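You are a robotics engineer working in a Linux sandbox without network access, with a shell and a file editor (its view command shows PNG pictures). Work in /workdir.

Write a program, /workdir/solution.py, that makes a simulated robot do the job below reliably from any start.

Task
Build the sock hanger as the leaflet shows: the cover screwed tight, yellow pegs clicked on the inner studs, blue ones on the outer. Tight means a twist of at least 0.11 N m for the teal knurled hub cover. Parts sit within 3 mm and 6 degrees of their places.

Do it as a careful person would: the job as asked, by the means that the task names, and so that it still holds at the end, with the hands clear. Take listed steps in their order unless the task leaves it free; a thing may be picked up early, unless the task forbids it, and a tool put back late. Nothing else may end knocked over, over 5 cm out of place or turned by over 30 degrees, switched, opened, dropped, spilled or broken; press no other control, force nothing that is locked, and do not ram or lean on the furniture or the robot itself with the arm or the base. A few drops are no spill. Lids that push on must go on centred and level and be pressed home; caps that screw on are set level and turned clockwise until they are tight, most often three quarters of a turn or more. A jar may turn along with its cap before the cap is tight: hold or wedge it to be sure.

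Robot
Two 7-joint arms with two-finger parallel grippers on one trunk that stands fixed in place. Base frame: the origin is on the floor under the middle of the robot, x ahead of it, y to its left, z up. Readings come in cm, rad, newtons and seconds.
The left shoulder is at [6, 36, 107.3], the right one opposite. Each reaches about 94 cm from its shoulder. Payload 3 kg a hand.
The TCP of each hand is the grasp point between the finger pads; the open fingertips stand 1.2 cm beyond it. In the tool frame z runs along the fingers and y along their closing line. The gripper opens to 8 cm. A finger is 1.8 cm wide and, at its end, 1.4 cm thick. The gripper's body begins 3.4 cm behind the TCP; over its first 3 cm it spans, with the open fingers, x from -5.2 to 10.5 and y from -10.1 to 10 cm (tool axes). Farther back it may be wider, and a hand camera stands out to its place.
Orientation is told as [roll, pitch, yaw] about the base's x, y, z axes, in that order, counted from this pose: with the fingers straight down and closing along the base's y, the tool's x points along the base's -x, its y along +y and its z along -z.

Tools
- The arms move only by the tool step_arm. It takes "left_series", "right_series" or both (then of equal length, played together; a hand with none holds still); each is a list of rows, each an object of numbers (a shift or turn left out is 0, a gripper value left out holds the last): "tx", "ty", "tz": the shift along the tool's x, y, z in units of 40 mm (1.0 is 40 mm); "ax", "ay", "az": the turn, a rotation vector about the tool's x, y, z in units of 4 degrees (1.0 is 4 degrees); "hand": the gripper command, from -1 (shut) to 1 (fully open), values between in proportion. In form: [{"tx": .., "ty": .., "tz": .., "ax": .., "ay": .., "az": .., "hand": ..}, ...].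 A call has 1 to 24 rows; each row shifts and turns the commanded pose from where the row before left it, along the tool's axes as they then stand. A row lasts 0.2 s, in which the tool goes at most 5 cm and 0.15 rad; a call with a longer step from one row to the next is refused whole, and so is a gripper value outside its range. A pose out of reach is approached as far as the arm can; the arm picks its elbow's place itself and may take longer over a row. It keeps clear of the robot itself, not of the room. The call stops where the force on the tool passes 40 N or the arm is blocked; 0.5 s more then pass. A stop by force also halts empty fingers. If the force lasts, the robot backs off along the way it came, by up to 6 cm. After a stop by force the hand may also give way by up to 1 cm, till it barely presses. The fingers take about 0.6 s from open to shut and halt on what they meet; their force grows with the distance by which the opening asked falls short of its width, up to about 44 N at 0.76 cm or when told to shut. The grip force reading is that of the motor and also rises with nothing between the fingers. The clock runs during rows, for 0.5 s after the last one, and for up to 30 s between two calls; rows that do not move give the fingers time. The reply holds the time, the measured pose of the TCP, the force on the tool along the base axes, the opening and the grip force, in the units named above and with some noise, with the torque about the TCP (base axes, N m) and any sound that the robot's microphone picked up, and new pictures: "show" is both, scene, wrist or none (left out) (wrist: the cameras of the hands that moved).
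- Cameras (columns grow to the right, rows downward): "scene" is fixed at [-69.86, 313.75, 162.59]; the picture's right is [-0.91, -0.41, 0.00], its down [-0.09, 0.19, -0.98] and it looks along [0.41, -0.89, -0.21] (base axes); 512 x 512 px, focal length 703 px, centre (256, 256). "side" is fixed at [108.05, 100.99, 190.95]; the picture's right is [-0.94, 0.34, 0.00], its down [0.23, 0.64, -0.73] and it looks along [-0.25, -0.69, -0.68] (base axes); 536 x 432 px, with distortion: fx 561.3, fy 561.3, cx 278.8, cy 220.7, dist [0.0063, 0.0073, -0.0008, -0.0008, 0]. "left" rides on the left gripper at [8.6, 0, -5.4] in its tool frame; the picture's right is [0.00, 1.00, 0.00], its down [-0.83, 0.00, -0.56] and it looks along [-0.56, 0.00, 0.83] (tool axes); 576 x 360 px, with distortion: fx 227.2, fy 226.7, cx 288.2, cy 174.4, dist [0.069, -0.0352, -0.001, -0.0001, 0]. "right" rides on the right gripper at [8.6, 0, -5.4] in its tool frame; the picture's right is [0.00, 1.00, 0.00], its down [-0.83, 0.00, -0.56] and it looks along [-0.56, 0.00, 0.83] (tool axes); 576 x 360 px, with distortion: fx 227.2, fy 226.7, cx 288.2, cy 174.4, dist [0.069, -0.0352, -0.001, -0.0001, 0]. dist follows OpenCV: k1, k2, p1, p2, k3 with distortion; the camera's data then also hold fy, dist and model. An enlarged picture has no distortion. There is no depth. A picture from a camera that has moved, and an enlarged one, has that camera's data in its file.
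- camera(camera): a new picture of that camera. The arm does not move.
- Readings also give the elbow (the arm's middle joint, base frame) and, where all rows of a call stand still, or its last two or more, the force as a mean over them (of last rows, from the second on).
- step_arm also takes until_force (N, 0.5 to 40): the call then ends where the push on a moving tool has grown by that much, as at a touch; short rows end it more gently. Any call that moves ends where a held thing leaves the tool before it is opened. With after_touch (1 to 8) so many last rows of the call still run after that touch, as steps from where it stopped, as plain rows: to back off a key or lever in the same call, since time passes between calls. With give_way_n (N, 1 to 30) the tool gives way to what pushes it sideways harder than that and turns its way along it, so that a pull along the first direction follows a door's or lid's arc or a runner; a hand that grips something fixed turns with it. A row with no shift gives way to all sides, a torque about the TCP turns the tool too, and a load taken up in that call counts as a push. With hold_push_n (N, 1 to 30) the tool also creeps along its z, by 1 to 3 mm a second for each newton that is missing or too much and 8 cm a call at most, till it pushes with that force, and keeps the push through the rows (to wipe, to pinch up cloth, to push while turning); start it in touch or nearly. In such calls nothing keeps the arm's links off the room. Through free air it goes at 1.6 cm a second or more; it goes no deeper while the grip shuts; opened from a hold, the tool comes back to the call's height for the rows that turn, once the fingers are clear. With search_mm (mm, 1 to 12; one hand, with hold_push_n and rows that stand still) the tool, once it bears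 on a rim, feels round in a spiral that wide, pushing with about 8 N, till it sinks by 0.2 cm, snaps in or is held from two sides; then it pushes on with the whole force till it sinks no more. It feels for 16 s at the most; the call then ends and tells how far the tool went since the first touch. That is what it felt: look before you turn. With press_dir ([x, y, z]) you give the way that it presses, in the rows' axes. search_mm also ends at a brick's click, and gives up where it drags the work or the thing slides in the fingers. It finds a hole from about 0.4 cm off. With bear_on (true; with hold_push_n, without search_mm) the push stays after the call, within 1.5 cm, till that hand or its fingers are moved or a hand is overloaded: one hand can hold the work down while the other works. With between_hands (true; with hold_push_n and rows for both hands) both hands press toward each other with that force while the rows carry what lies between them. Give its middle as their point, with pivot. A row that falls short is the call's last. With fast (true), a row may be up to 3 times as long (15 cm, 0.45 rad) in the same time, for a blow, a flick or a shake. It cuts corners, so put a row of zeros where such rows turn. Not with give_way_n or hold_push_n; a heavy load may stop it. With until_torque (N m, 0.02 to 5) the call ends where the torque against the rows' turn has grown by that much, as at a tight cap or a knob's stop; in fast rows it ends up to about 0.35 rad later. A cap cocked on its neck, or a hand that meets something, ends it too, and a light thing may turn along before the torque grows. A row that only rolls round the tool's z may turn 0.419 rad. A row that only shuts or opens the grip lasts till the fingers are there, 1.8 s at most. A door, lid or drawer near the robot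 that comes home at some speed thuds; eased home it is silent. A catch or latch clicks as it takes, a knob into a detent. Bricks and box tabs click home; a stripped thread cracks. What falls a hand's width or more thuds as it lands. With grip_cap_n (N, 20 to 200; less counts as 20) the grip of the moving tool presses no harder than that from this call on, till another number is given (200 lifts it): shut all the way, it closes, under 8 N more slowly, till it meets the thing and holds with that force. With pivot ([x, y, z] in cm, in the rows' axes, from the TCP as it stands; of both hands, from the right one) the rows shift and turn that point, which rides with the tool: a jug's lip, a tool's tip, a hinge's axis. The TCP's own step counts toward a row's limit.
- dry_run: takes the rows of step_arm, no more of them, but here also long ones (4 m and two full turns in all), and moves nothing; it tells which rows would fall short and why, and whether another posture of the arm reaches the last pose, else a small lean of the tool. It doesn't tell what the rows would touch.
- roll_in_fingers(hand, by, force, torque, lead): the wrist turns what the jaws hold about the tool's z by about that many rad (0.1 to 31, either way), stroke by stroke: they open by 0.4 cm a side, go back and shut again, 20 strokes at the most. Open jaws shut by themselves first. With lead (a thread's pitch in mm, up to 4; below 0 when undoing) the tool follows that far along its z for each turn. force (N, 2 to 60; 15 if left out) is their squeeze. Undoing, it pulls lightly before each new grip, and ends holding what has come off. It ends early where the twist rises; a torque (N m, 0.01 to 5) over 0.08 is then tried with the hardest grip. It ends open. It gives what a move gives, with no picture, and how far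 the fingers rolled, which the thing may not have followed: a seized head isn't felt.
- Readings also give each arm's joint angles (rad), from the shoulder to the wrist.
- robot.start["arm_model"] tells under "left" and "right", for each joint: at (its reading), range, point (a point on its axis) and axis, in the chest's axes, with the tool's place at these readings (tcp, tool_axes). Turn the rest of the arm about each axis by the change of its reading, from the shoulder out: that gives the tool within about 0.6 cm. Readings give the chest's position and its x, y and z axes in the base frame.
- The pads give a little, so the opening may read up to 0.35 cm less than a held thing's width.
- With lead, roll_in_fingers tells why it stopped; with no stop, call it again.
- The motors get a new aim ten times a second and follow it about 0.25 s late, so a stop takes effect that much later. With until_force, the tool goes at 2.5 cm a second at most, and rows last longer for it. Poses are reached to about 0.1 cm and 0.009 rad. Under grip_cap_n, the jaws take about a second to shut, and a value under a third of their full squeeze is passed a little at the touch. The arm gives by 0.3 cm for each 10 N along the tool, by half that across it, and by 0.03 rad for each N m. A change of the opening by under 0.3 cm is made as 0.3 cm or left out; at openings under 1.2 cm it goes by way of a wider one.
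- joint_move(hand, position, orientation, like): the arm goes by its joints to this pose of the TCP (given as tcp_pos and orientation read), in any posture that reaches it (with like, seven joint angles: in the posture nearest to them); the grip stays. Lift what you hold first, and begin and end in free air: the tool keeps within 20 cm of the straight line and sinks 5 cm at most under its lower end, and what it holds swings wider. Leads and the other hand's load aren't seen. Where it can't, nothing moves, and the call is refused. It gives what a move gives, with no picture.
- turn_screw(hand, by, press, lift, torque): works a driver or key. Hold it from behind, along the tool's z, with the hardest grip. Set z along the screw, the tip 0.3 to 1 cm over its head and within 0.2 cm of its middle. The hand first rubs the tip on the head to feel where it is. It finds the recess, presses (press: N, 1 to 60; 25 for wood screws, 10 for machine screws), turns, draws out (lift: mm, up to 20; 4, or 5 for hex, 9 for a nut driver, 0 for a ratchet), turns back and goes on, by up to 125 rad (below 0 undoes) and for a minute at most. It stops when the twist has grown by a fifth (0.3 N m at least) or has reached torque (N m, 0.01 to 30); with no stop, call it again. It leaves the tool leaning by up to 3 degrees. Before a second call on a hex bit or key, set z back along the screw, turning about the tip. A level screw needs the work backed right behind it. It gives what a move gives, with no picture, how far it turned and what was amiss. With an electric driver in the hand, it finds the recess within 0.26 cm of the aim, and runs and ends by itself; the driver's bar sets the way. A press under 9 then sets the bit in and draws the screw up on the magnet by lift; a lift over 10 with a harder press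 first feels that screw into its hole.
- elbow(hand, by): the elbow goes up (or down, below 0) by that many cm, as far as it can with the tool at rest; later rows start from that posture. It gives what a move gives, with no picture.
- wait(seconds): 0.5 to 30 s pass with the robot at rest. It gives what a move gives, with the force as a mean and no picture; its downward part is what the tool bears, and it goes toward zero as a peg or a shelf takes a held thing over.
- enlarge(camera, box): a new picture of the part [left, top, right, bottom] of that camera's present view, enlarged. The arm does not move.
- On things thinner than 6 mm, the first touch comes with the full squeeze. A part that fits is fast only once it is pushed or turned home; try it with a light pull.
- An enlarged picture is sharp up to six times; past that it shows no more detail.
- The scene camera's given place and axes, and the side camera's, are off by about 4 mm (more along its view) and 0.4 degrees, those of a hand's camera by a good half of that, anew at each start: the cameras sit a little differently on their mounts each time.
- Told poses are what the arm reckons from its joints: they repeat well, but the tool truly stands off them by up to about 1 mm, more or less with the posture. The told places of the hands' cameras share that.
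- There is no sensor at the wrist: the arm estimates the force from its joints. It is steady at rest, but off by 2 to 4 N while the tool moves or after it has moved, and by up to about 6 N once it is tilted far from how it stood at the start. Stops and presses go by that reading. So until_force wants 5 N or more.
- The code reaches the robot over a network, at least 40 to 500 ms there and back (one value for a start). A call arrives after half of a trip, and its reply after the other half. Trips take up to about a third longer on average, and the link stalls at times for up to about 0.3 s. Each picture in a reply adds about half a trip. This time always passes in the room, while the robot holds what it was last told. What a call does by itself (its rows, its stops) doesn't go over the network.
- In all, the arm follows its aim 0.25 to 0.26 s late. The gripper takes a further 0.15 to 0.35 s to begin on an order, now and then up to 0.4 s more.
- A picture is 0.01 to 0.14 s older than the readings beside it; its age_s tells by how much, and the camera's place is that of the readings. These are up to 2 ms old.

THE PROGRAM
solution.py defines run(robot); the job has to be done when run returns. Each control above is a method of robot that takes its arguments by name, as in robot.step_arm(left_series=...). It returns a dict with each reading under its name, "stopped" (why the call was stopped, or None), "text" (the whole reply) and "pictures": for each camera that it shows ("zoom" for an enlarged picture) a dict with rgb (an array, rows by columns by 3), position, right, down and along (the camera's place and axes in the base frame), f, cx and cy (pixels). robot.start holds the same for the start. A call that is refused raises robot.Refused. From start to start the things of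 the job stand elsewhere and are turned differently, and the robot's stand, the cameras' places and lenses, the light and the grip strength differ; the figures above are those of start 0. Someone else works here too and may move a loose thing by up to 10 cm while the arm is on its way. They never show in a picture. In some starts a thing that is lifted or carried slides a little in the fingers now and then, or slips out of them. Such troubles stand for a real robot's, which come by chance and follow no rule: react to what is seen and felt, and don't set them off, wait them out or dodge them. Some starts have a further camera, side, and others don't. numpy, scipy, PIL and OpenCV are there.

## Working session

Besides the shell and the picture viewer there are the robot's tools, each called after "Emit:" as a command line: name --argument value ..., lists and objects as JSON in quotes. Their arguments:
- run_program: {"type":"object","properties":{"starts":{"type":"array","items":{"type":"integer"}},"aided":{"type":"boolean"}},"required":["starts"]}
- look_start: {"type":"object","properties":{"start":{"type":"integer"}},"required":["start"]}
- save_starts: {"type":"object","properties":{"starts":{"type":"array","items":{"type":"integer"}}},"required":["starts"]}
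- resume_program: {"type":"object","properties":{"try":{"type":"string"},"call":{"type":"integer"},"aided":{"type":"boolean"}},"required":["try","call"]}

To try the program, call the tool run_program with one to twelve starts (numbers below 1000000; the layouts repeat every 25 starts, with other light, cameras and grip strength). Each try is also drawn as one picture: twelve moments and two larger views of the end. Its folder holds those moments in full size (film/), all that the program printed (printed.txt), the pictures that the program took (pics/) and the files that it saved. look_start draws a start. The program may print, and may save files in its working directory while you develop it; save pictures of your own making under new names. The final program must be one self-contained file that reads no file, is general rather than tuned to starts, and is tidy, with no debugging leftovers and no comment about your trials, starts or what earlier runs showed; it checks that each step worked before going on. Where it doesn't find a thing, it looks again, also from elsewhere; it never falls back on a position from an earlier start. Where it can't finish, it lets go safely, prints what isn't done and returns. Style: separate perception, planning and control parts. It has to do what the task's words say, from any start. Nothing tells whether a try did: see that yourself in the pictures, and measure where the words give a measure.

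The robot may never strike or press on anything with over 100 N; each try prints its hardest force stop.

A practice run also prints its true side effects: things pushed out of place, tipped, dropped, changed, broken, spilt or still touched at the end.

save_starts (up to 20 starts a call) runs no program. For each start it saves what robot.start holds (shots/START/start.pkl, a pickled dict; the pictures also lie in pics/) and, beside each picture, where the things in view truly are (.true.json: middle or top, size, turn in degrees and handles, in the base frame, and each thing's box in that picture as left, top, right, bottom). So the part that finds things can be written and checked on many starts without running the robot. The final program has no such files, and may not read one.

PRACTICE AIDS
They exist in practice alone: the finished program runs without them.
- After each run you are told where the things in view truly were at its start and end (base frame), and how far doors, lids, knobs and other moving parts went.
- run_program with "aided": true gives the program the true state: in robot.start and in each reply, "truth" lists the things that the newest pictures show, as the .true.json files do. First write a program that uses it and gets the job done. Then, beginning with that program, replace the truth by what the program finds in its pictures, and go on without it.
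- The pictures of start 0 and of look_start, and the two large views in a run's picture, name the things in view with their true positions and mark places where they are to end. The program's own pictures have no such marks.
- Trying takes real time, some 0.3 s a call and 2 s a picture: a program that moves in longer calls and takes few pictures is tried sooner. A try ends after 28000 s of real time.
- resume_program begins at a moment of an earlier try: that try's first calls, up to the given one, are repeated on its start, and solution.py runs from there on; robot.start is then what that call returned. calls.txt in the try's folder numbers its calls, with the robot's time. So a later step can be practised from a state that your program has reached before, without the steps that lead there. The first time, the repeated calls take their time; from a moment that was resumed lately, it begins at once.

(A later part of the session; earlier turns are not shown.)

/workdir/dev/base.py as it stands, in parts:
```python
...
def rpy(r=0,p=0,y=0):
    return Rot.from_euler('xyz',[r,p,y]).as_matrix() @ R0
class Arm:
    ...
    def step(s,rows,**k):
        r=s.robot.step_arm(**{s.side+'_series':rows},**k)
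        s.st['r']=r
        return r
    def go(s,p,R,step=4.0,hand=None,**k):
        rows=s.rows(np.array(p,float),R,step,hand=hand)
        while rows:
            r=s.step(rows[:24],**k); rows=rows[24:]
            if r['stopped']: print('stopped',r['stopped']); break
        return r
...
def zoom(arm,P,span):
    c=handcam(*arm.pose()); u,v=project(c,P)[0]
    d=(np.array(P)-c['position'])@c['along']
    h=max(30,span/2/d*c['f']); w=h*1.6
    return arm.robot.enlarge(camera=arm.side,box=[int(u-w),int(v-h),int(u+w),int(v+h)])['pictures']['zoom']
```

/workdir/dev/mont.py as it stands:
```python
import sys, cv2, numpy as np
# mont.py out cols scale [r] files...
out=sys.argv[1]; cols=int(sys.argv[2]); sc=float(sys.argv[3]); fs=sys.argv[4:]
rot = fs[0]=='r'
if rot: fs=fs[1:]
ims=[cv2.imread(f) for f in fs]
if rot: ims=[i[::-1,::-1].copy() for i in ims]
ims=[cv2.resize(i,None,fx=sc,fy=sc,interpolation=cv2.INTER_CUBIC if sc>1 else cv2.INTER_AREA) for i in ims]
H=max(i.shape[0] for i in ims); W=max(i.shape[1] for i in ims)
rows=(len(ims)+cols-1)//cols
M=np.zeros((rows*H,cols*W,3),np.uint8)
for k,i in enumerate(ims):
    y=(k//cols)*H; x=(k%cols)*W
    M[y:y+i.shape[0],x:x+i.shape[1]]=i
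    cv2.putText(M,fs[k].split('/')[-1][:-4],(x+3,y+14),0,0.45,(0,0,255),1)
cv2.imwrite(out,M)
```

Emit:
run_program --starts '[0]'

```text
start 0: the program crashed; ended at 33 s after 33 calls; force stops 0; side effects: none; picture: runs/004_start0/film.png
truly, at the start (base frame, cm): teal hanger hub middle [77.4, 3.6, 75.3], turned -72.0 degrees; white hanger arm middle [62.2, 22.3, 75.1], turned -91.0 degrees; white hanger arm middle [66.2, 24.1, 75.1], turned -82.0 degrees; white hanger arm middle [71.2, 25.5, 75.1], turned -82.0 degrees; white hanger arm middle [75.8, 24.6, 75.1], turned -97.0 degrees; white hanger arm middle [91.2, 29.2, 75.1], turned -103.0 degrees; white hanger arm middle [84.0, 30.8, 75.1], turned -79.0 degrees; teal knurled hub cover middle [59.2, -28.6, 75.0], turned -84.0 degrees; yellow hanger peg middle [70.8, -27.6, 78.0], turned -62.0 degrees; yellow hanger peg middle [82.7, -38.3, 78.0], turned -62.0 degrees; yellow hanger peg middle [75.5, -36.4, 78.0], turned -62.0 degrees; yellow hanger peg middle [78.0, -29.5, 78.0], turned -62.0 degrees; yellow hanger peg middle [82.8, -26.9, 78.0], turned -62.0 degrees; yellow hanger peg middle [85.2, -31.3, 78.0], turned -62.0 degrees; blue hanger peg middle [73.1, -32.0, 78.0], turned -62.0 degrees; blue hanger peg middle [77.8, -40.9, 78.0], turned -62.0 degrees
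truly, at the end (base frame, cm): teal hanger hub middle [77.4, 3.6, 75.3], turned -72.0 degrees; white hanger arm middle [62.2, 22.3, 75.1], turned -91.0 degrees; white hanger arm middle [66.2, 24.1, 75.1], turned -82.0 degrees; white hanger arm middle [71.2, 25.5, 75.1], turned -82.0 degrees; white hanger arm middle [75.8, 24.6, 75.1], turned -97.0 degrees; white hanger arm middle [91.2, 29.2, 75.1], turned -103.0 degrees; white hanger arm middle [84.0, 30.8, 75.1], turned -79.0 degrees; teal knurled hub cover middle [59.2, -28.6, 75.0], turned -84.0 degrees; yellow hanger peg middle [70.8, -27.6, 78.0], turned -62.0 degrees; yellow hanger peg middle [82.7, -38.3, 78.0], turned -62.0 degrees; yellow hanger peg middle [75.5, -36.4, 78.0], turned -62.0 degrees; yellow hanger peg middle [78.0, -29.5, 78.0], turned -62.0 degrees; yellow hanger peg middle [82.8, -26.9, 78.0], turned -62.0 degrees; yellow hanger peg middle [85.2, -31.3, 78.0], turned -62.0 degrees; blue hanger peg middle [73.1, -32.0, 78.0], turned -62.0 degrees; blue hanger peg middle [77.8, -40.9, 78.0], turned -62.0 degrees
4.55 times; it has an f, cx and cy of its own
4.57 times; it has an f, cx and cy of its own
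4.54 times; it has an f, cx and cy of its own
4.48 times; it has an f, cx and cy of its own
4.48 times; it has an f, cx and cy of its own
4.48 times; it has an f, cx and cy of its own
Traceback (most recent call last):
  File "solution.py", line 72, in run
    r=L.go([69,22.3,82],rpy(0,0,0)); zoom(L,[62.2,22.3,75],9)
                                     ~~~~^^^^^^^^^^^^^^^^^^^^
  File "solution.py", line 49, in zoom
    return arm.robot.enlarge(camera=arm.side,box=[int(u-w),int(v-h),int(u+w),int(v+h)])['pictures']['zoom']
           ~~~~~~~~~~~~~~~~~^^^^^^^^^^^^^^^^^^^^^^^^^^^^^^^^^^^^^^^^^^^^^^^^^^^^^^^^^^^
Refused: -29 is not a number from 0 to 360
```

```bash
cd /workdir; ls runs/004_start0/pics | grep png | tr '\n' ' '; P=runs/004_start0/pics; Z=($(ls $P/*zoom.png)); python3 dev/mont.py m0.png 2 1.3 r ${Z[@]:0:6};  python3 dev/mont.py m1.png 2 1.2 ${Z[@]:6:11}
```

```text
000_left.png 000_right.png 000_scene.png 000_side.png 002_left.png 003_zoom.png 004_zoom.png 005_zoom.png 006_zoom.png 007_zoom.png 008_zoom.png 012_zoom.png 013_zoom.png 017_zoom.png 020_zoom.png 023_zoom.png 028_zoom.png 029_zoom.png 030_zoom.png 032_zoom.png 033_zoom.png 034_zoom.png 
```

View /workdir/m0.png

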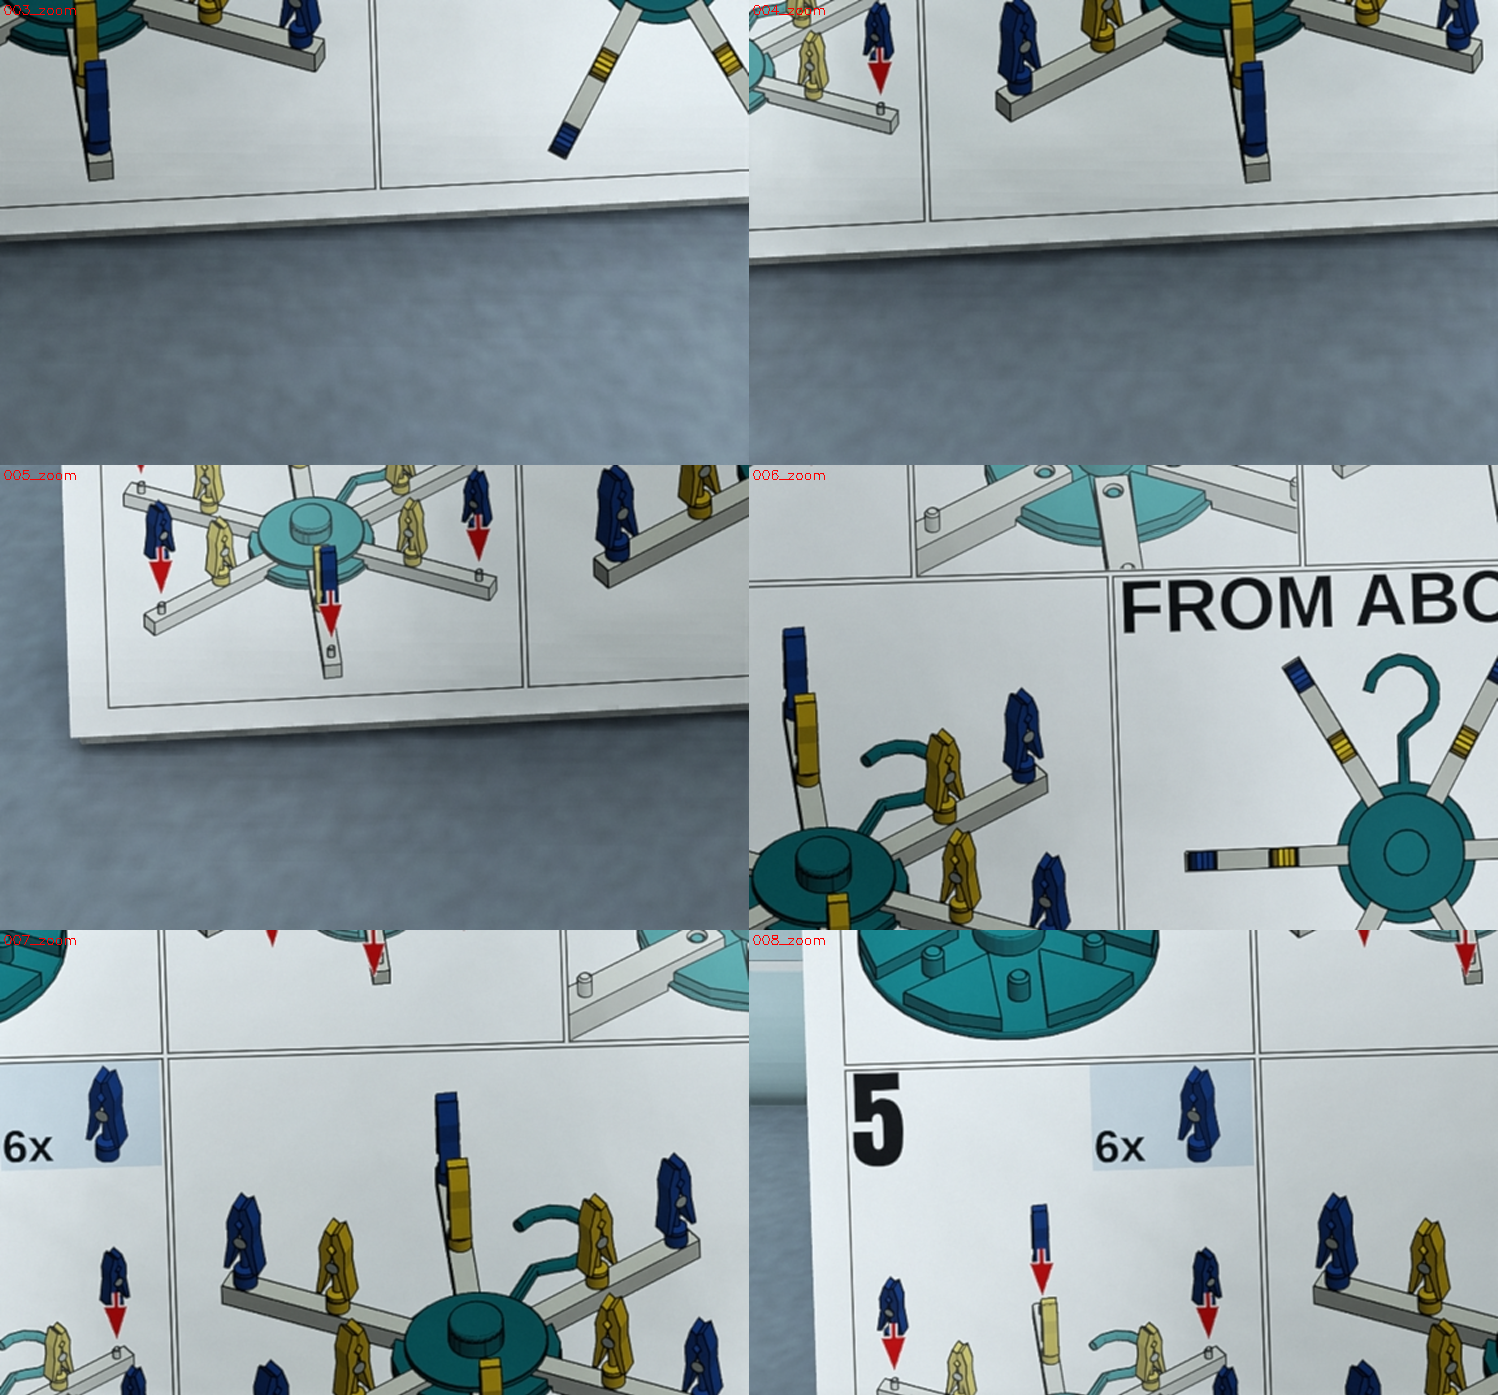

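View /workdir/m1.png

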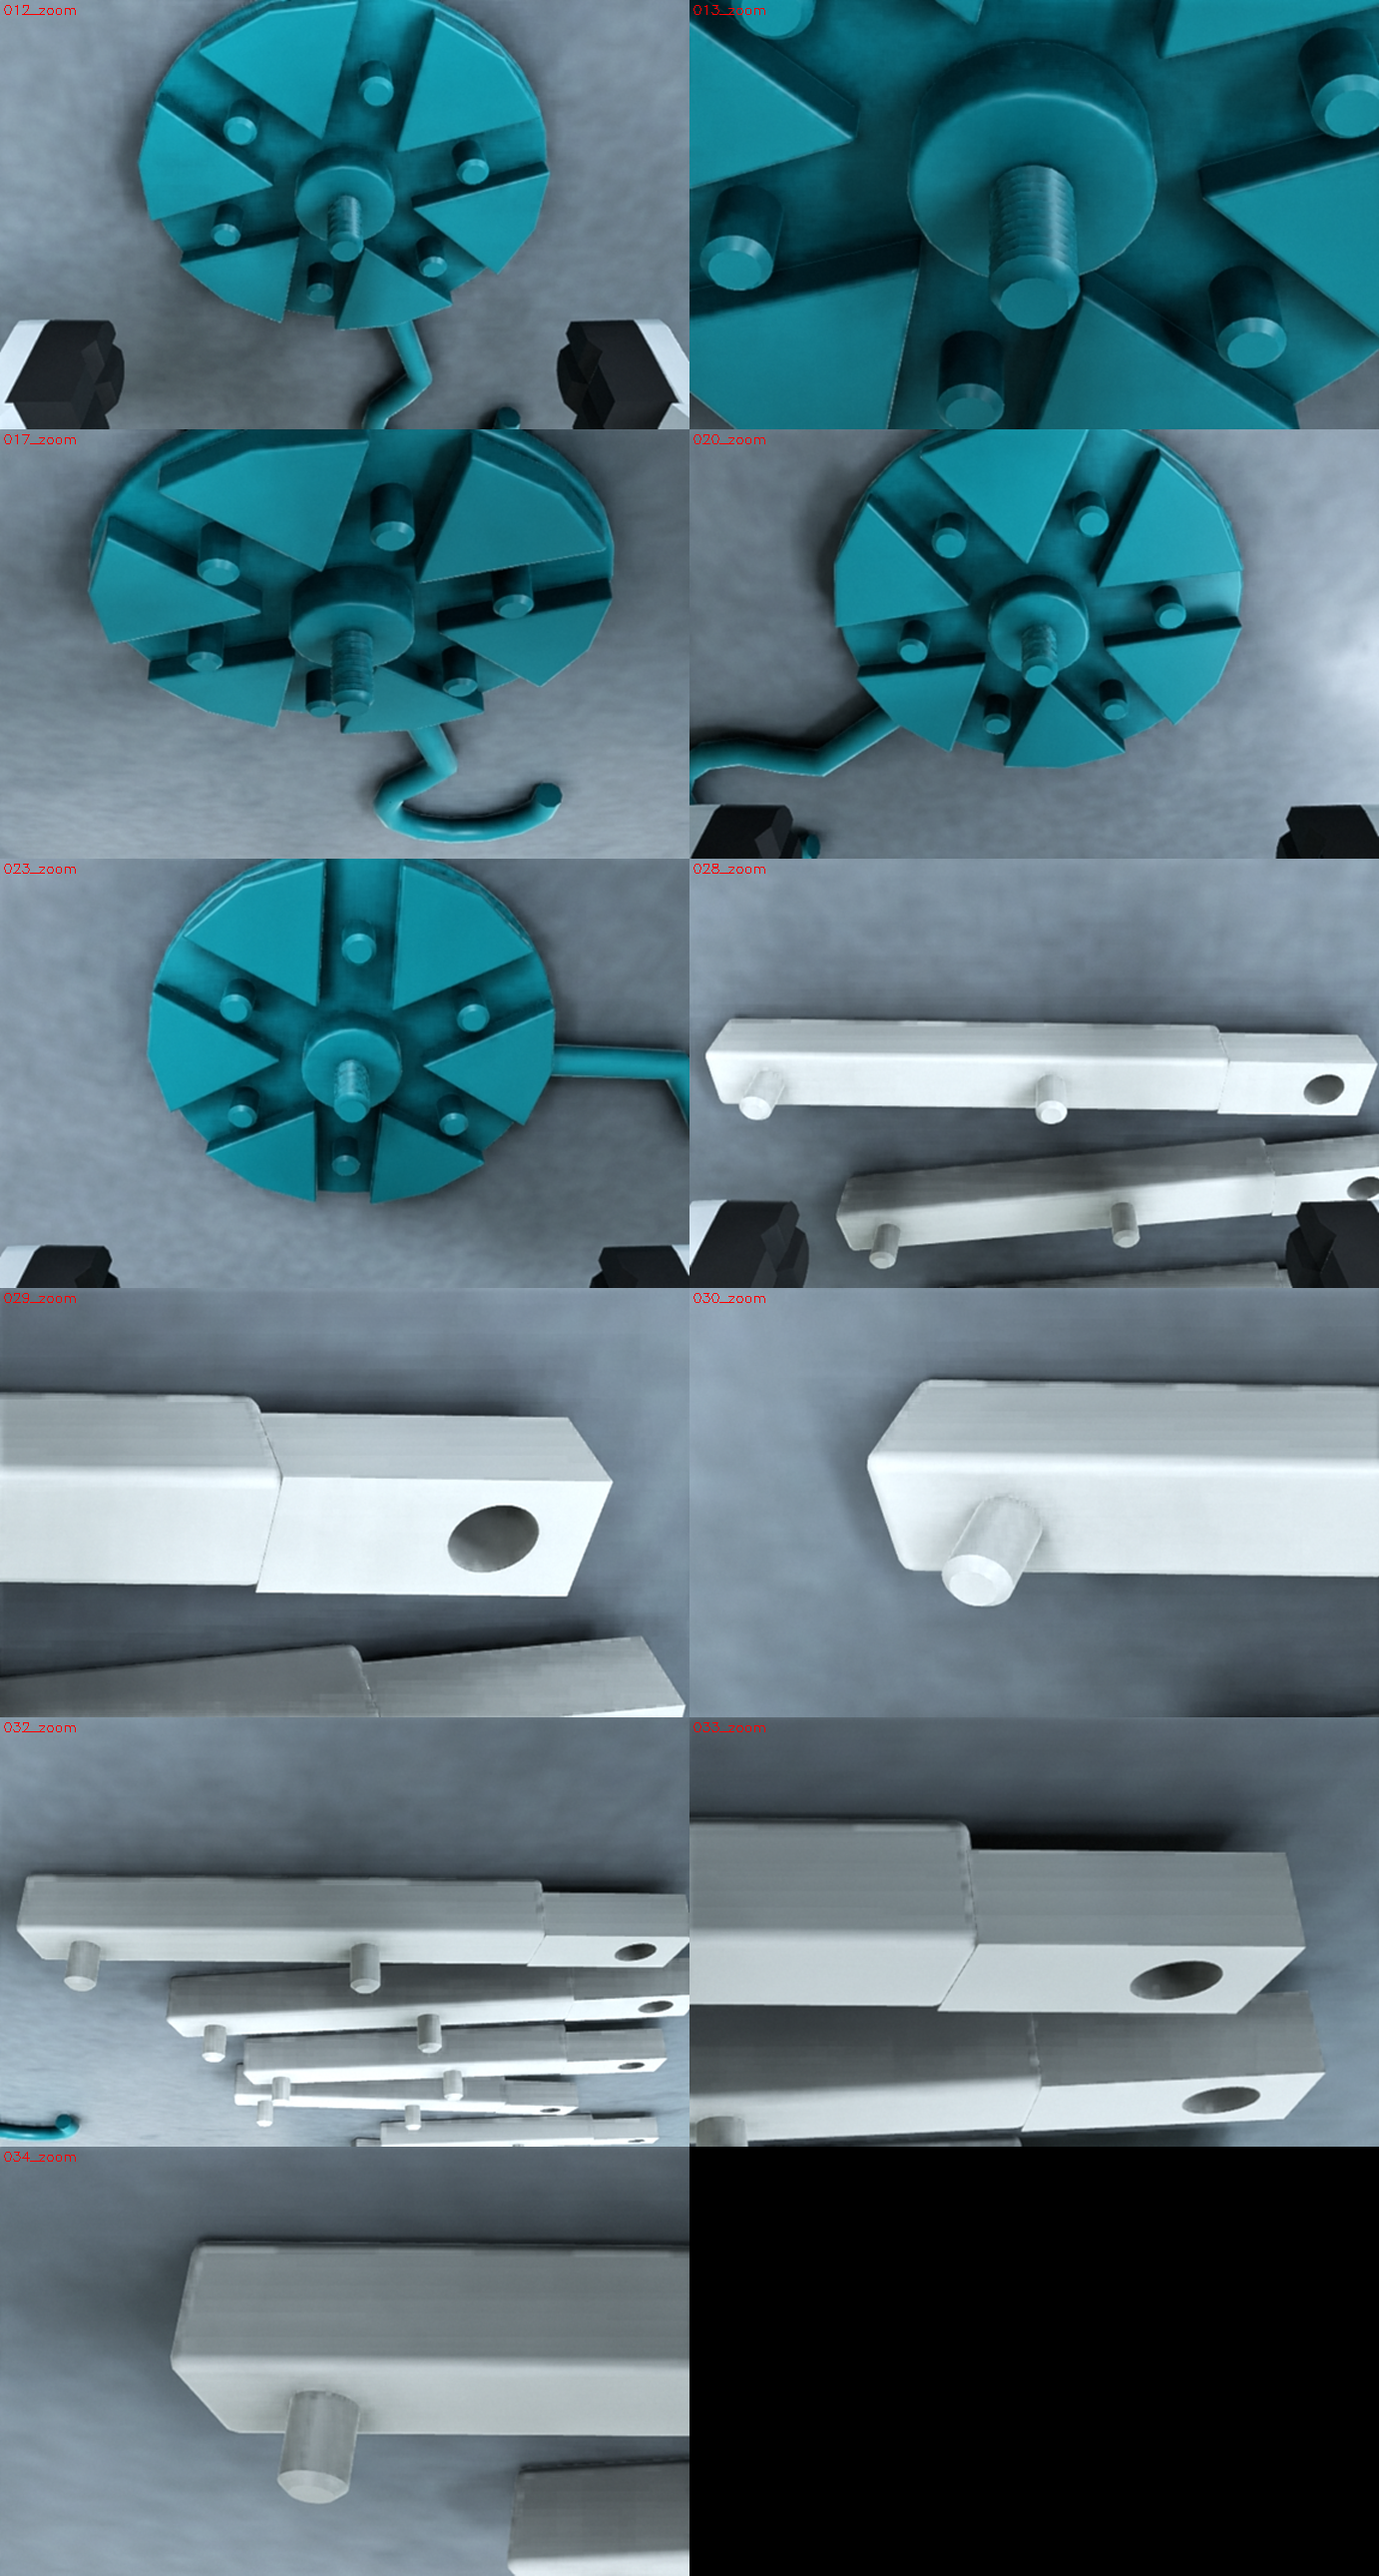

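```bash
cd /workdir; python3 - <<'EOF'
s=open('dev/base.py').read()
s=s.replace("    return arm.robot.enlarge(camera=arm.side,box=[int(u-w),int(v-h),int(u+w),int(v+h)])['pictures']['zoom']",
"    h=min(h,179); w=h*1.6; u=min(max(u,w),576-w); v=min(max(v,h),360-h)\n    return arm.robot.enlarge(camera=arm.side,box=[int(u-w),int(v-h),int(u+w),int(v+h)])['pictures']['zoom']")
open('dev/base.py','w').write(s)
EOF
cat dev/base.py > solution.py; cat >> solution.py <<'EOF'
def run(robot):
    st={'r':robot.start}
    L=Arm(robot,'left',st); Rr=Arm(robot,'right',st)
    r=Rr.go([59,-28,100],rpy(0,0,0))
    r=Rr.go([56,-28.6,85],rpy(0,-0.5,0)); zoom(Rr,[59.2,-28.6,75],6)
    r=Rr.go([63,-28.6,82],rpy(0,0,0)); zoom(Rr,[59.2,-28.6,75],10)
    r=Rr.go([57,-28.6,88],rpy(0,-0.6,0))
    r=Rr.go([66,-30,86],rpy(0,-0.7,0.49)); zoom(Rr,[70.8,-27.6,78],7); zoom(Rr,[70.8,-27.6,76],3)
    r=Rr.go([70,-29,88],rpy(0,0,0))
    r=Rr.go([68.5,-23,86],rpy(0,-0.7,-1.08)); zoom(Rr,[70.8,-27.6,78],7)
    r=Rr.go([72,-28,88],rpy(0,0,0))
    r=Rr.go([78,-27.6,85],rpy(0,0,0)); zoom(Rr,[70.8,-27.6,80],5)
    r=Rr.go([72,-28,88],rpy(0,0,0))
    r=Rr.go([60,-10,100],rpy(0,0,0))
    # left camera looks at right gripper
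    r=L.go([60,22,100],rpy(0,0,0))
    r=L.go([60,14,104],rpy(0,-0.9,-1.5708),show='wrist'); print(r['text']); zoom(L,[60,-10,104],18)
    r=Rr.go([60,-10,100],rpy(0,0,1.5708)); zoom(L,[60,-10,104],18); zoom(L,[60,-10,101],8)
    r=Rr.step([{'hand':-0.3}]); print(r['text']); zoom(L,[60,-10,101],8); robot.camera(camera='right')
    r=Rr.step([{'hand':-1}]); print(r['text']); zoom(L,[60,-10,101],8); robot.camera(camera='right')
    r=Rr.go([60,-10,100],rpy(0,0,0)); zoom(L,[60,-10,101],8)
    rows=L.rows(np.array([84,30,75.5]),rpy(0,0,0),step=1000,ang=10)
    print(robot.dry_run(left_series=rows))
EOF
```

```text
(no output)
```

Emit:
run_program --starts '[0]' --aided true

```text
start 0: the program ran to its end; ended at 46 s after 32 calls; force stops 0; side effects: none; picture: runs/005_start0/film.png
truly, at the start (base frame, cm): teal hanger hub middle [77.4, 3.6, 75.3], turned -72.0 degrees; white hanger arm middle [62.2, 22.3, 75.1], turned -91.0 degrees; white hanger arm middle [66.2, 24.1, 75.1], turned -82.0 degrees; white hanger arm middle [71.2, 25.5, 75.1], turned -82.0 degrees; white hanger arm middle [75.8, 24.6, 75.1], turned -97.0 degrees; white hanger arm middle [91.2, 29.2, 75.1], turned -103.0 degrees; white hanger arm middle [84.0, 30.8, 75.1], turned -79.0 degrees; teal knurled hub cover middle [59.2, -28.6, 75.0], turned -84.0 degrees; yellow hanger peg middle [70.8, -27.6, 78.0], turned -62.0 degrees; yellow hanger peg middle [82.7, -38.3, 78.0], turned -62.0 degrees; yellow hanger peg middle [75.5, -36.4, 78.0], turned -62.0 degrees; yellow hanger peg middle [78.0, -29.5, 78.0], turned -62.0 degrees; yellow hanger peg middle [82.8, -26.9, 78.0], turned -62.0 degrees; yellow hanger peg middle [85.2, -31.3, 78.0], turned -62.0 degrees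; blue hanger peg middle [73.1, -32.0, 78.0], turned -62.0 degrees; blue hanger peg middle [77.8, -40.9, 78.0], turned -62.0 degrees
truly, at the end (base frame, cm): teal hanger hub middle [77.4, 3.6, 75.3], turned -72.0 degrees; white hanger arm middle [62.2, 22.3, 75.1], turned -91.0 degrees; white hanger arm middle [66.2, 24.1, 75.1], turned -82.0 degrees; white hanger arm middle [71.2, 25.5, 75.1], turned -82.0 degrees; white hanger arm middle [75.8, 24.6, 75.1], turned -97.0 degrees; white hanger arm middle [91.2, 29.2, 75.1], turned -103.0 degrees; white hanger arm middle [84.0, 30.8, 75.1], turned -79.0 degrees; teal knurled hub cover middle [56.8, -20.8, 75.0], turned -78.0 degrees; yellow hanger peg middle [70.8, -27.6, 78.0], turned -62.0 degrees; yellow hanger peg middle [82.7, -38.3, 78.0], turned -62.0 degrees; yellow hanger peg middle [75.5, -36.4, 78.0], turned -62.0 degrees; yellow hanger peg middle [78.0, -29.5, 78.0], turned -62.0 degrees; yellow hanger peg middle [82.8, -26.9, 78.0], turned -62.0 degrees; yellow hanger peg middle [85.2, -31.3, 78.0], turned -62.0 degrees; blue hanger peg middle [73.1, -32.0, 78.0], turned -62.0 degrees; blue hanger peg middle [77.8, -40.9, 78.0], turned -62.0 degrees
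joints allow a turn about the tool's z of: [3.142, -3.142]
chest position: [0.0, -0.01, 107.3]
chest axes: [[1.0, 0.0, 0.0], [0.0, 1.0, 0.0], [0.0, 0.0, 1.0]]
{'stopped': None, 'text': 'every row is in reach', 'every row is in reach': '', 'truth': [{'name': 'teal hanger hub', 'centre': [77.4, 3.6, 75.3], 'size': [10.0, 19.2, 3.0], 'yaw': -72.0, 'tilt': 0, 'foot_top_z': [73.8, 76.8]}, {'name': 'white hanger arm', 'centre': [62.2, 22.3, 75.1], 'size': [13.6, 1.4, 2.3], 'yaw': -91.0, 'tilt': 0, 'foot_top_z': [74.0, 76.3]}, {'name': 'white hanger arm', 'centre': [66.2, 24.1, 75.1], 'size': [13.6, 1.4, 2.3], 'yaw': -82.0, 'tilt': 0, 'foot_top_z': [74.0, 76.3]}, {'name': 'white hanger arm', 'centre': [71.2, 25.5, 75.1], 'size': [13.6, 1.4, 2.3], 'yaw': -82.0, 'tilt': 0, 'foot_top_z': [74.0, 76.3]}, {'name': 'white hanger arm', 'centre': [75.8, 24.6, 75.1], 'size': [13.6, 1.4, 2.3], 'yaw': -97.0, 'tilt': 0, 'foot_top_z': [74.0, 76.3]}, {'name': 'white hanger arm', 'centre': [91.2, 29.2, 75.1], 'size': [13.6, 1.4, 2.3], 'yaw': -103.0, 'tilt': 0, 'foot_top_z': [74.0, 76.3]}, {'name': 'white hanger arm', 'centre': [84.0, 30.8, 75.1], 'size': [13.6, 1.4, 2.3], 'yaw': -79.0, 'tilt': 0, 'foot_top_z': [74.0, 76.3]}, {'name': 'teal knurled hub cover', 'centre': [56.8, -20.8, 75.0], 'size': [8.4, 8.0, 2.1], 'yaw': -78.0, 'tilt': 0, 'foot_top_z': [74.0, 76.1]}, {'name': 'yellow hanger peg', 'centre': [70.8, -27.6, 78.0], 'size': [2.1, 1.3, 6.4], 'yaw': -62.0, 'tilt': 0, 'foot_top_z': [74.8, 81.2]}, {'name': 'yellow hanger peg', 'centre': [82.7, -38.3, 78.0], 'size': [2.1, 1.3, 6.4], 'yaw': -62.0, 'tilt': 0, 'foot_top_z': [74.8, 81.2]}, {'name': 'yellow hanger peg', 'centre': [75.5, -36.4, 78.0], 'size': [2.1, 1.3, 6.4], 'yaw': -62.0, 'tilt': 0, 'foot_top_z': [74.8, 81.2]}, {'name': 'yellow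 hanger peg', 'centre': [78.0, -29.5, 78.0], 'size': [2.1, 1.3, 6.4], 'yaw': -62.0, 'tilt': 0, 'foot_top_z': [74.8, 81.2]}, {'name': 'yellow hanger peg', 'centre': [82.8, -26.9, 78.0], 'size': [2.1, 1.3, 6.4], 'yaw': -62.0, 'tilt': 0, 'foot_top_z': [74.8, 81.2]}, {'name': 'yellow hanger peg', 'centre': [85.2, -31.3, 78.0], 'size': [2.1, 1.3, 6.4], 'yaw': -62.0, 'tilt': 0, 'foot_top_z': [74.8, 81.2]}, {'name': 'blue hanger peg', 'centre': [73.1, -32.0, 78.0], 'size': [2.1, 1.3, 6.4], 'yaw': -62.0, 'tilt': 0, 'foot_top_z': [74.8, 81.2]}, {'name': 'blue hanger peg', 'centre': [77.8, -40.9, 78.0], 'size': [2.1, 1.3, 6.4], 'yaw': -62.0, 'tilt': 0, 'foot_top_z': [74.8, 81.2]}], 'pictures': {}}
```

```bash
cd /workdir; D=$(ls -d runs/* | tail -1); P=$D/pics; ls $P | grep png | tr '\n' ' '; Z=($(ls $P/*zoom.png)); python3 dev/mont.py m0.png 2 1.2 r ${Z[@]:0:6};  python3 dev/mont.py m1.png 2 1.2 r ${Z[@]:6:6} $(ls $P/*right.png | tail -2); grep -n "grip_width\|^t:" $D/printed.txt
```

```text
000_left.png 000_right.png 000_scene.png 000_side.png 004_zoom.png 006_zoom.png 010_zoom.png 011_zoom.png 015_zoom.png 018_zoom.png 023_left.png 025_zoom.png 027_zoom.png 028_zoom.png 031_zoom.png 032_right.png 034_zoom.png 035_right.png 038_zoom.png 1:t: 33.3
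6:left_grip_width: 8.0
14:right_grip_width: 8.0
21:t: 39.8
27:left_grip_width: 8.0
36:right_grip_width: 2.81
43:t: 41.6
49:left_grip_width: 8.0
58:right_grip_width: 0.0
```

View /workdir/m0.png

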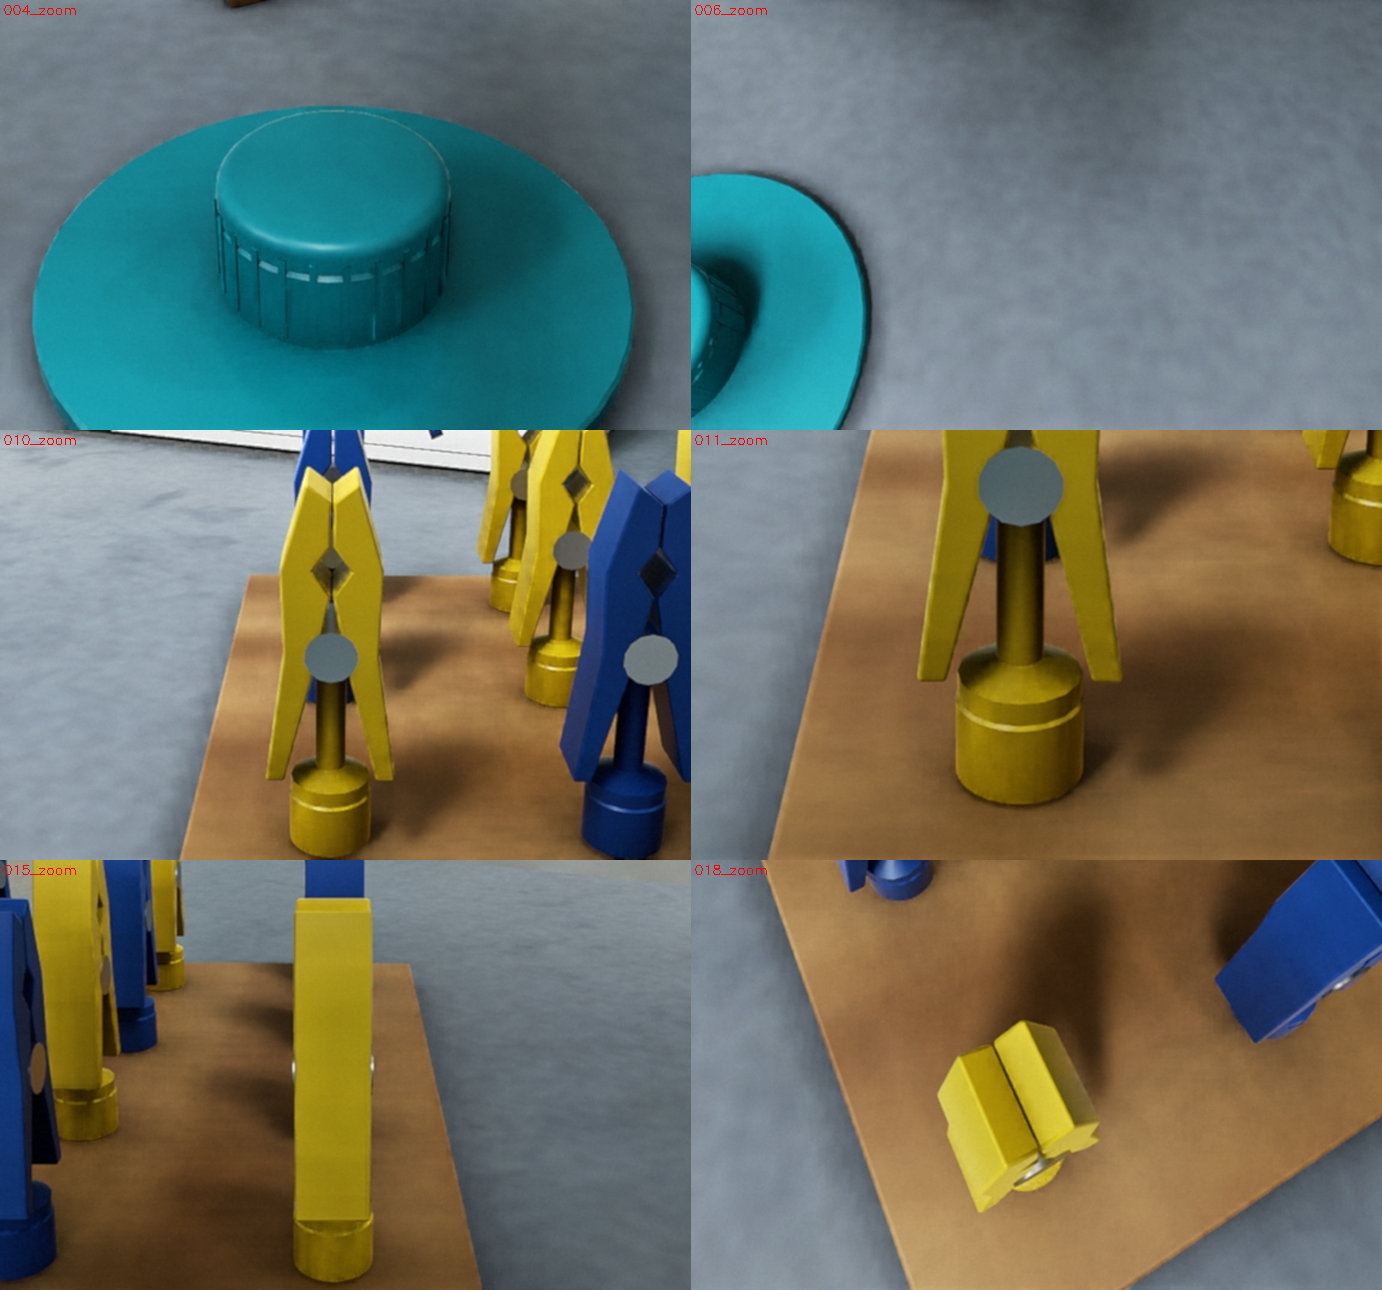

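View /workdir/m1.png

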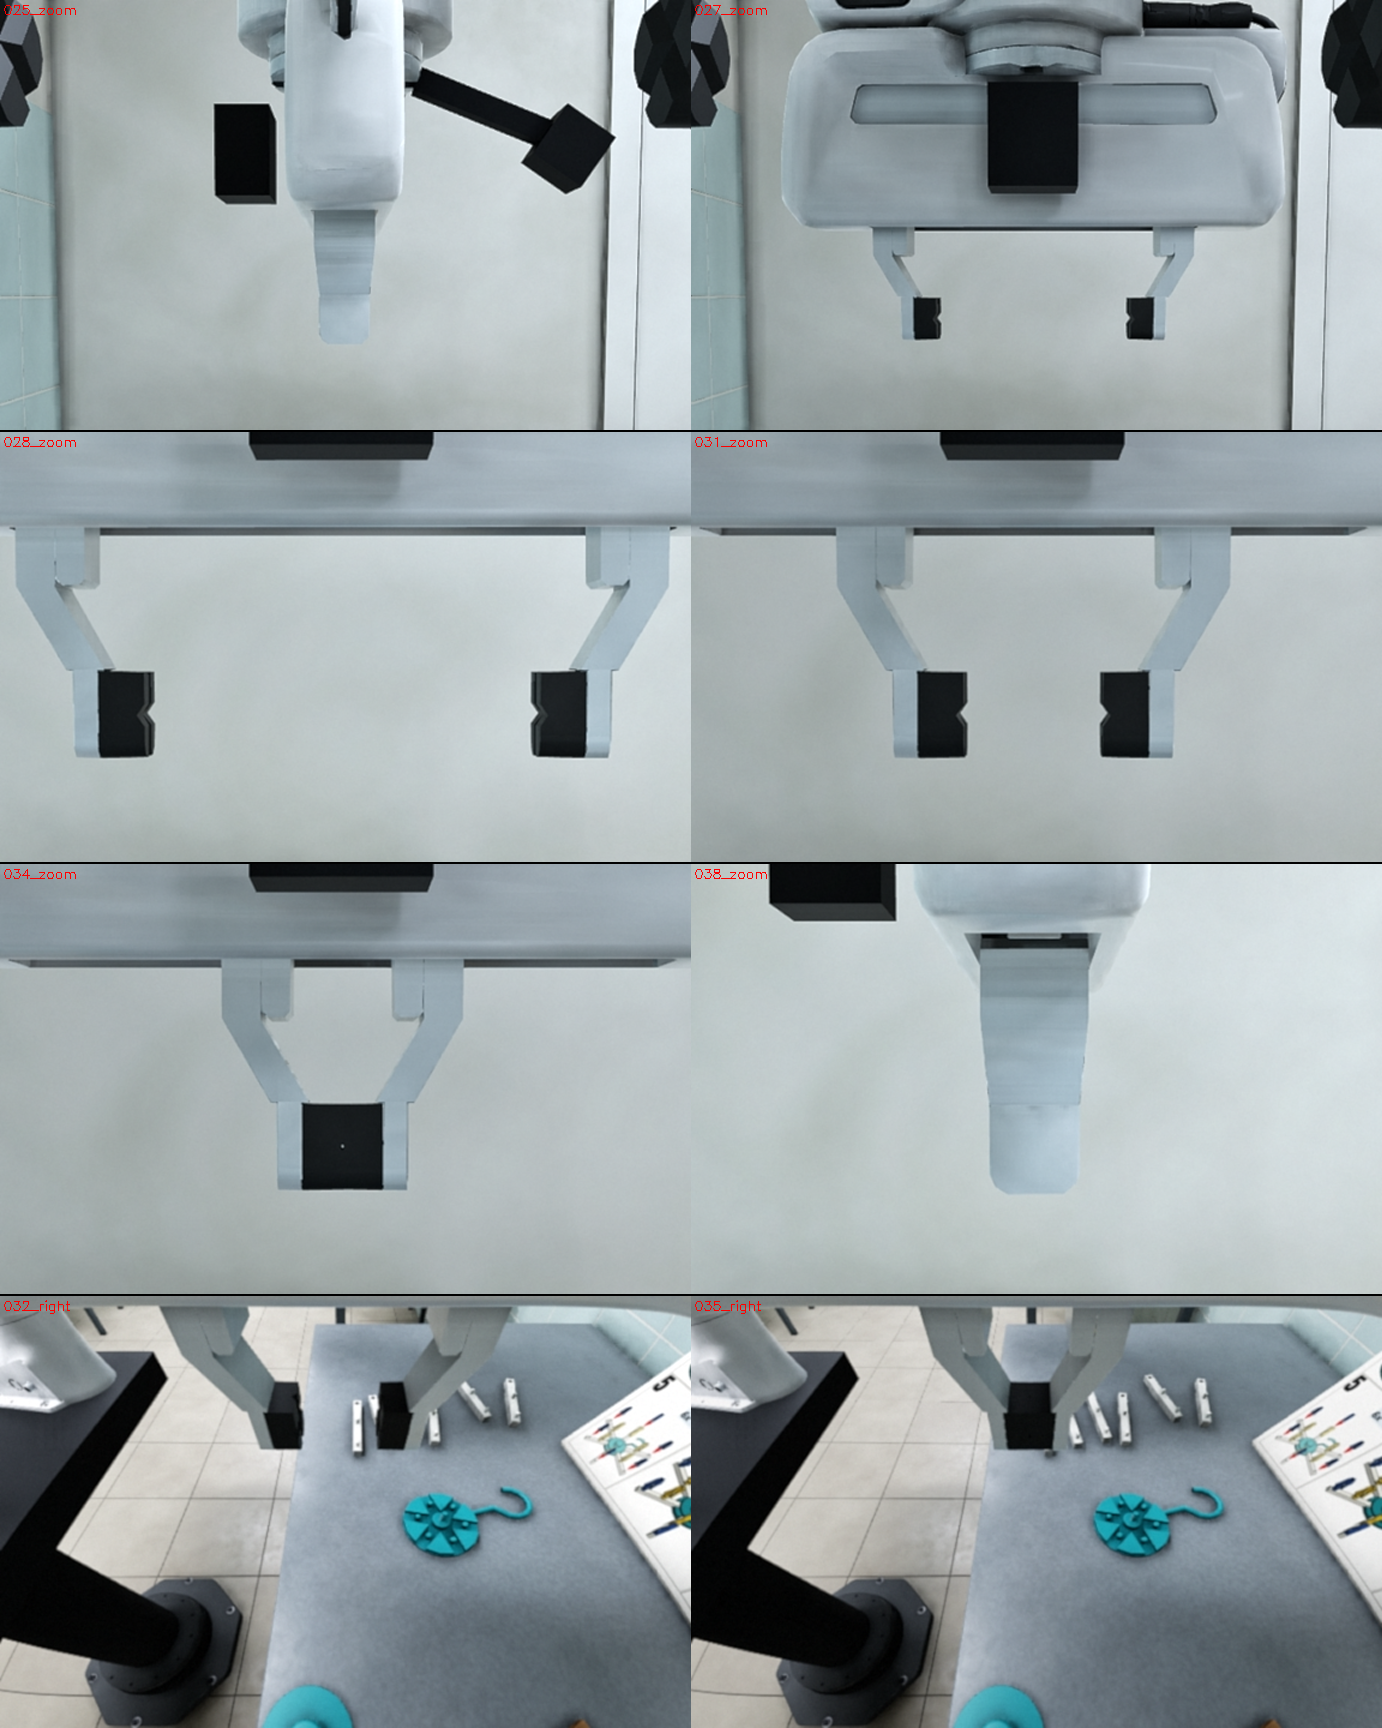

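```bash
cd /workdir
cat > dev/geo.py <<'EOF'
import math
import cv2
import numpy as np
from scipy.spatial import ConvexHull
from scipy.spatial.transform import Rotation
import json

def rot(v): return Rotation.from_rotvec(v).as_matrix()
def loadpic(path):
    d=json.load(open(path.replace('.png','.json')))
    d={k:(np.array(v) if isinstance(v,list) else v) for k,v in d.items()}
    d['rgb']=cv2.imread(path)[...,::-1].copy()
    return d
EOF
cat > /tmp/t.py <<'EOF'
import sys; sys.path.insert(0,'/workdir/dev')
from geo import *
from scipy.optimize import least_squares
P='/workdir/runs/004_start0/pics/'
picks={'012':((0,0),[(344,250),(376,90),(239,130),(226,234),(320,291),(432,265),(472,169)]),
'020':((690,429),[(1041,675),(1093,521),(949,542),(913,650),(997,722),(1114,707),(1170,615)]),
'023':((0,858),[(352,1110),(359,949),(236,1008),(243,1114),(346,1165),(453,1123),(474,1018)]),
'017':((0,429),[(352,703),(392,533),(218,570),(205,660),(321,709),(459,687),(514,605)])}
def proj(p,c,X):
    R=rot(c[3:])@np.array([p['right'],p['down'],p['along']]); Q=(X-p['position'])@R.T-c[:3]
    return np.stack([p['f']*Q[:,0]/Q[:,2]+p['cx'],p['f']*Q[:,1]/Q[:,2]+p['cy']],1)
pics={k:loadpic(P+k+'_zoom.png') for k in picks}
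def pts(x):
    a=x[2]+np.arange(6)*np.pi/3
    return np.vstack([[x[0],x[1],x[3]],np.stack([x[0]+x[4]*np.cos(a),x[1]+x[4]*np.sin(a),np.full(6,x[5])],1)])
def res(x):
    out=[]
    for k,(o,uv) in picks.items():
        uv=(np.array(uv)-o)/1.198
        q=proj(pics[k],x[6:],pts(x))
        out.append(q[0]-uv[0])
        for u in uv[1:]:
            out.append(q[1:][np.argmin(np.linalg.norm(q[1:]-u,axis=1))]-u)
    return np.concatenate(out+[x[6:9]/0.25,x[9:]/0.004])
s=least_squares(res,[73,2.2,np.radians(48),76.8,3,75.3,0,0,0,0,0,0]); print(s.x.round(3),np.degrees(s.x[2]),np.std(s.fun))
np.save('/tmp/c.npy',s.x[6:]); x=s.x; c=x[6:]
def tri(obs):
    f=lambda X: np.concatenate([proj(pics[k],c,X[None])[0]-(np.array(u)-o)/1.198 for k,o,u in obs])
    s=least_squares(f,[70,10,75]); return s.x,np.abs(s.fun).max()
def hubrel(X): d=X[:2]-x[:2]; return np.hypot(*d).round(3),np.degrees(np.arctan2(d[1],d[0])).round(1),X[2].round(3)
for obs in ([('012',(0,0),(323,137)),('017',(0,429),(321,571))],[('012',(0,0),(200,52)),('017',(0,429),(159,488))],[('012',(0,0),(399,151)),('017',(0,429),(420,582))],[('012',(0,0),(548,172)),('017',(0,429),(611,596))],[('012',(0,0),(500,273)),('017',(0,429),(541,686))]):
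    X,e=tri(obs); print(hubrel(X),e)
for k in ['028','029','030','032','033','034']: pics[k]=loadpic(P+k+'_zoom.png')
for n,obs in dict(hole=[('029',(0,1288),(493,1538)),('033',(690,1717),(1177,1980))],c1=[('029',(0,1288),(612,1482)),('033',(690,1717),(1305,1947))],c2=[('029',(0,1288),(568,1596)),('033',(690,1717),(1238,2013))],c0=[('029',(0,1288),(568,1418)),('033',(690,1717),(1286,1852))],
  s2=[('029',(0,1288),(256,1592)),('033',(690,1717),(939,2011))],holeL=[('029',(0,1288),(448,1547)),('033',(690,1717),(1131,1986))],
  stud2=[('030',(690,1288),(977,1587)),('034',(0,2146),(314,2494))],stud1=[('028',(690,858),(1052,1114)),('032',(0,1717),(366,1988))],e1=[('030',(690,1288),(868,1462)),('034',(0,2146),(171,2362))],e0=[('030',(690,1288),(925,1380)),('034',(0,2146),(195,2243))]).items():
    X,e=tri(obs); print(n,X.round(2),e.round(1))
EOF
python3 /tmp/t.py
```

```text
[ 7.2907e+01  2.0740e+00  8.4100e-01  7.6781e+01  3.1000e+00  7.5222e+01
 -6.4000e-02  6.2000e-02 -2.9200e-01 -2.0000e-03  3.0000e-03  1.0000e-03] 48.191905946988776 0.78347998437475
(np.float64(1.815), np.float64(-163.4), np.float64(75.013)) 0.9634928726210319
(np.float64(4.819), np.float64(-140.5), np.float64(74.818)) 0.25849413459474135
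(np.float64(1.833), np.float64(137.1), np.float64(74.979)) 0.15170231975980641
(np.float64(4.925), np.float64(97.5), np.float64(74.819)) 0.5506827532861394
(np.float64(4.887), np.float64(58.5), np.float64(74.988)) 0.7662832733391838
hole [62.24 28.18 75.43] 1.5
c1 [61.58 29.1  75.43] 1.3
c2 [62.97 29.08 75.43] 1.4
c0 [61.6  29.12 74.41] 1.5
s2 [62.93 26.08 75.43] 1.2
holeL [62.34 27.78 75.44] 1.3
stud2 [62.08 16.67 76.32] 2.4
stud1 [62.13 22.49 76.33] 0.1
e1 [61.51 15.42 75.26] 2.2
e0 [61.43 15.47 74.05] 3.1
```

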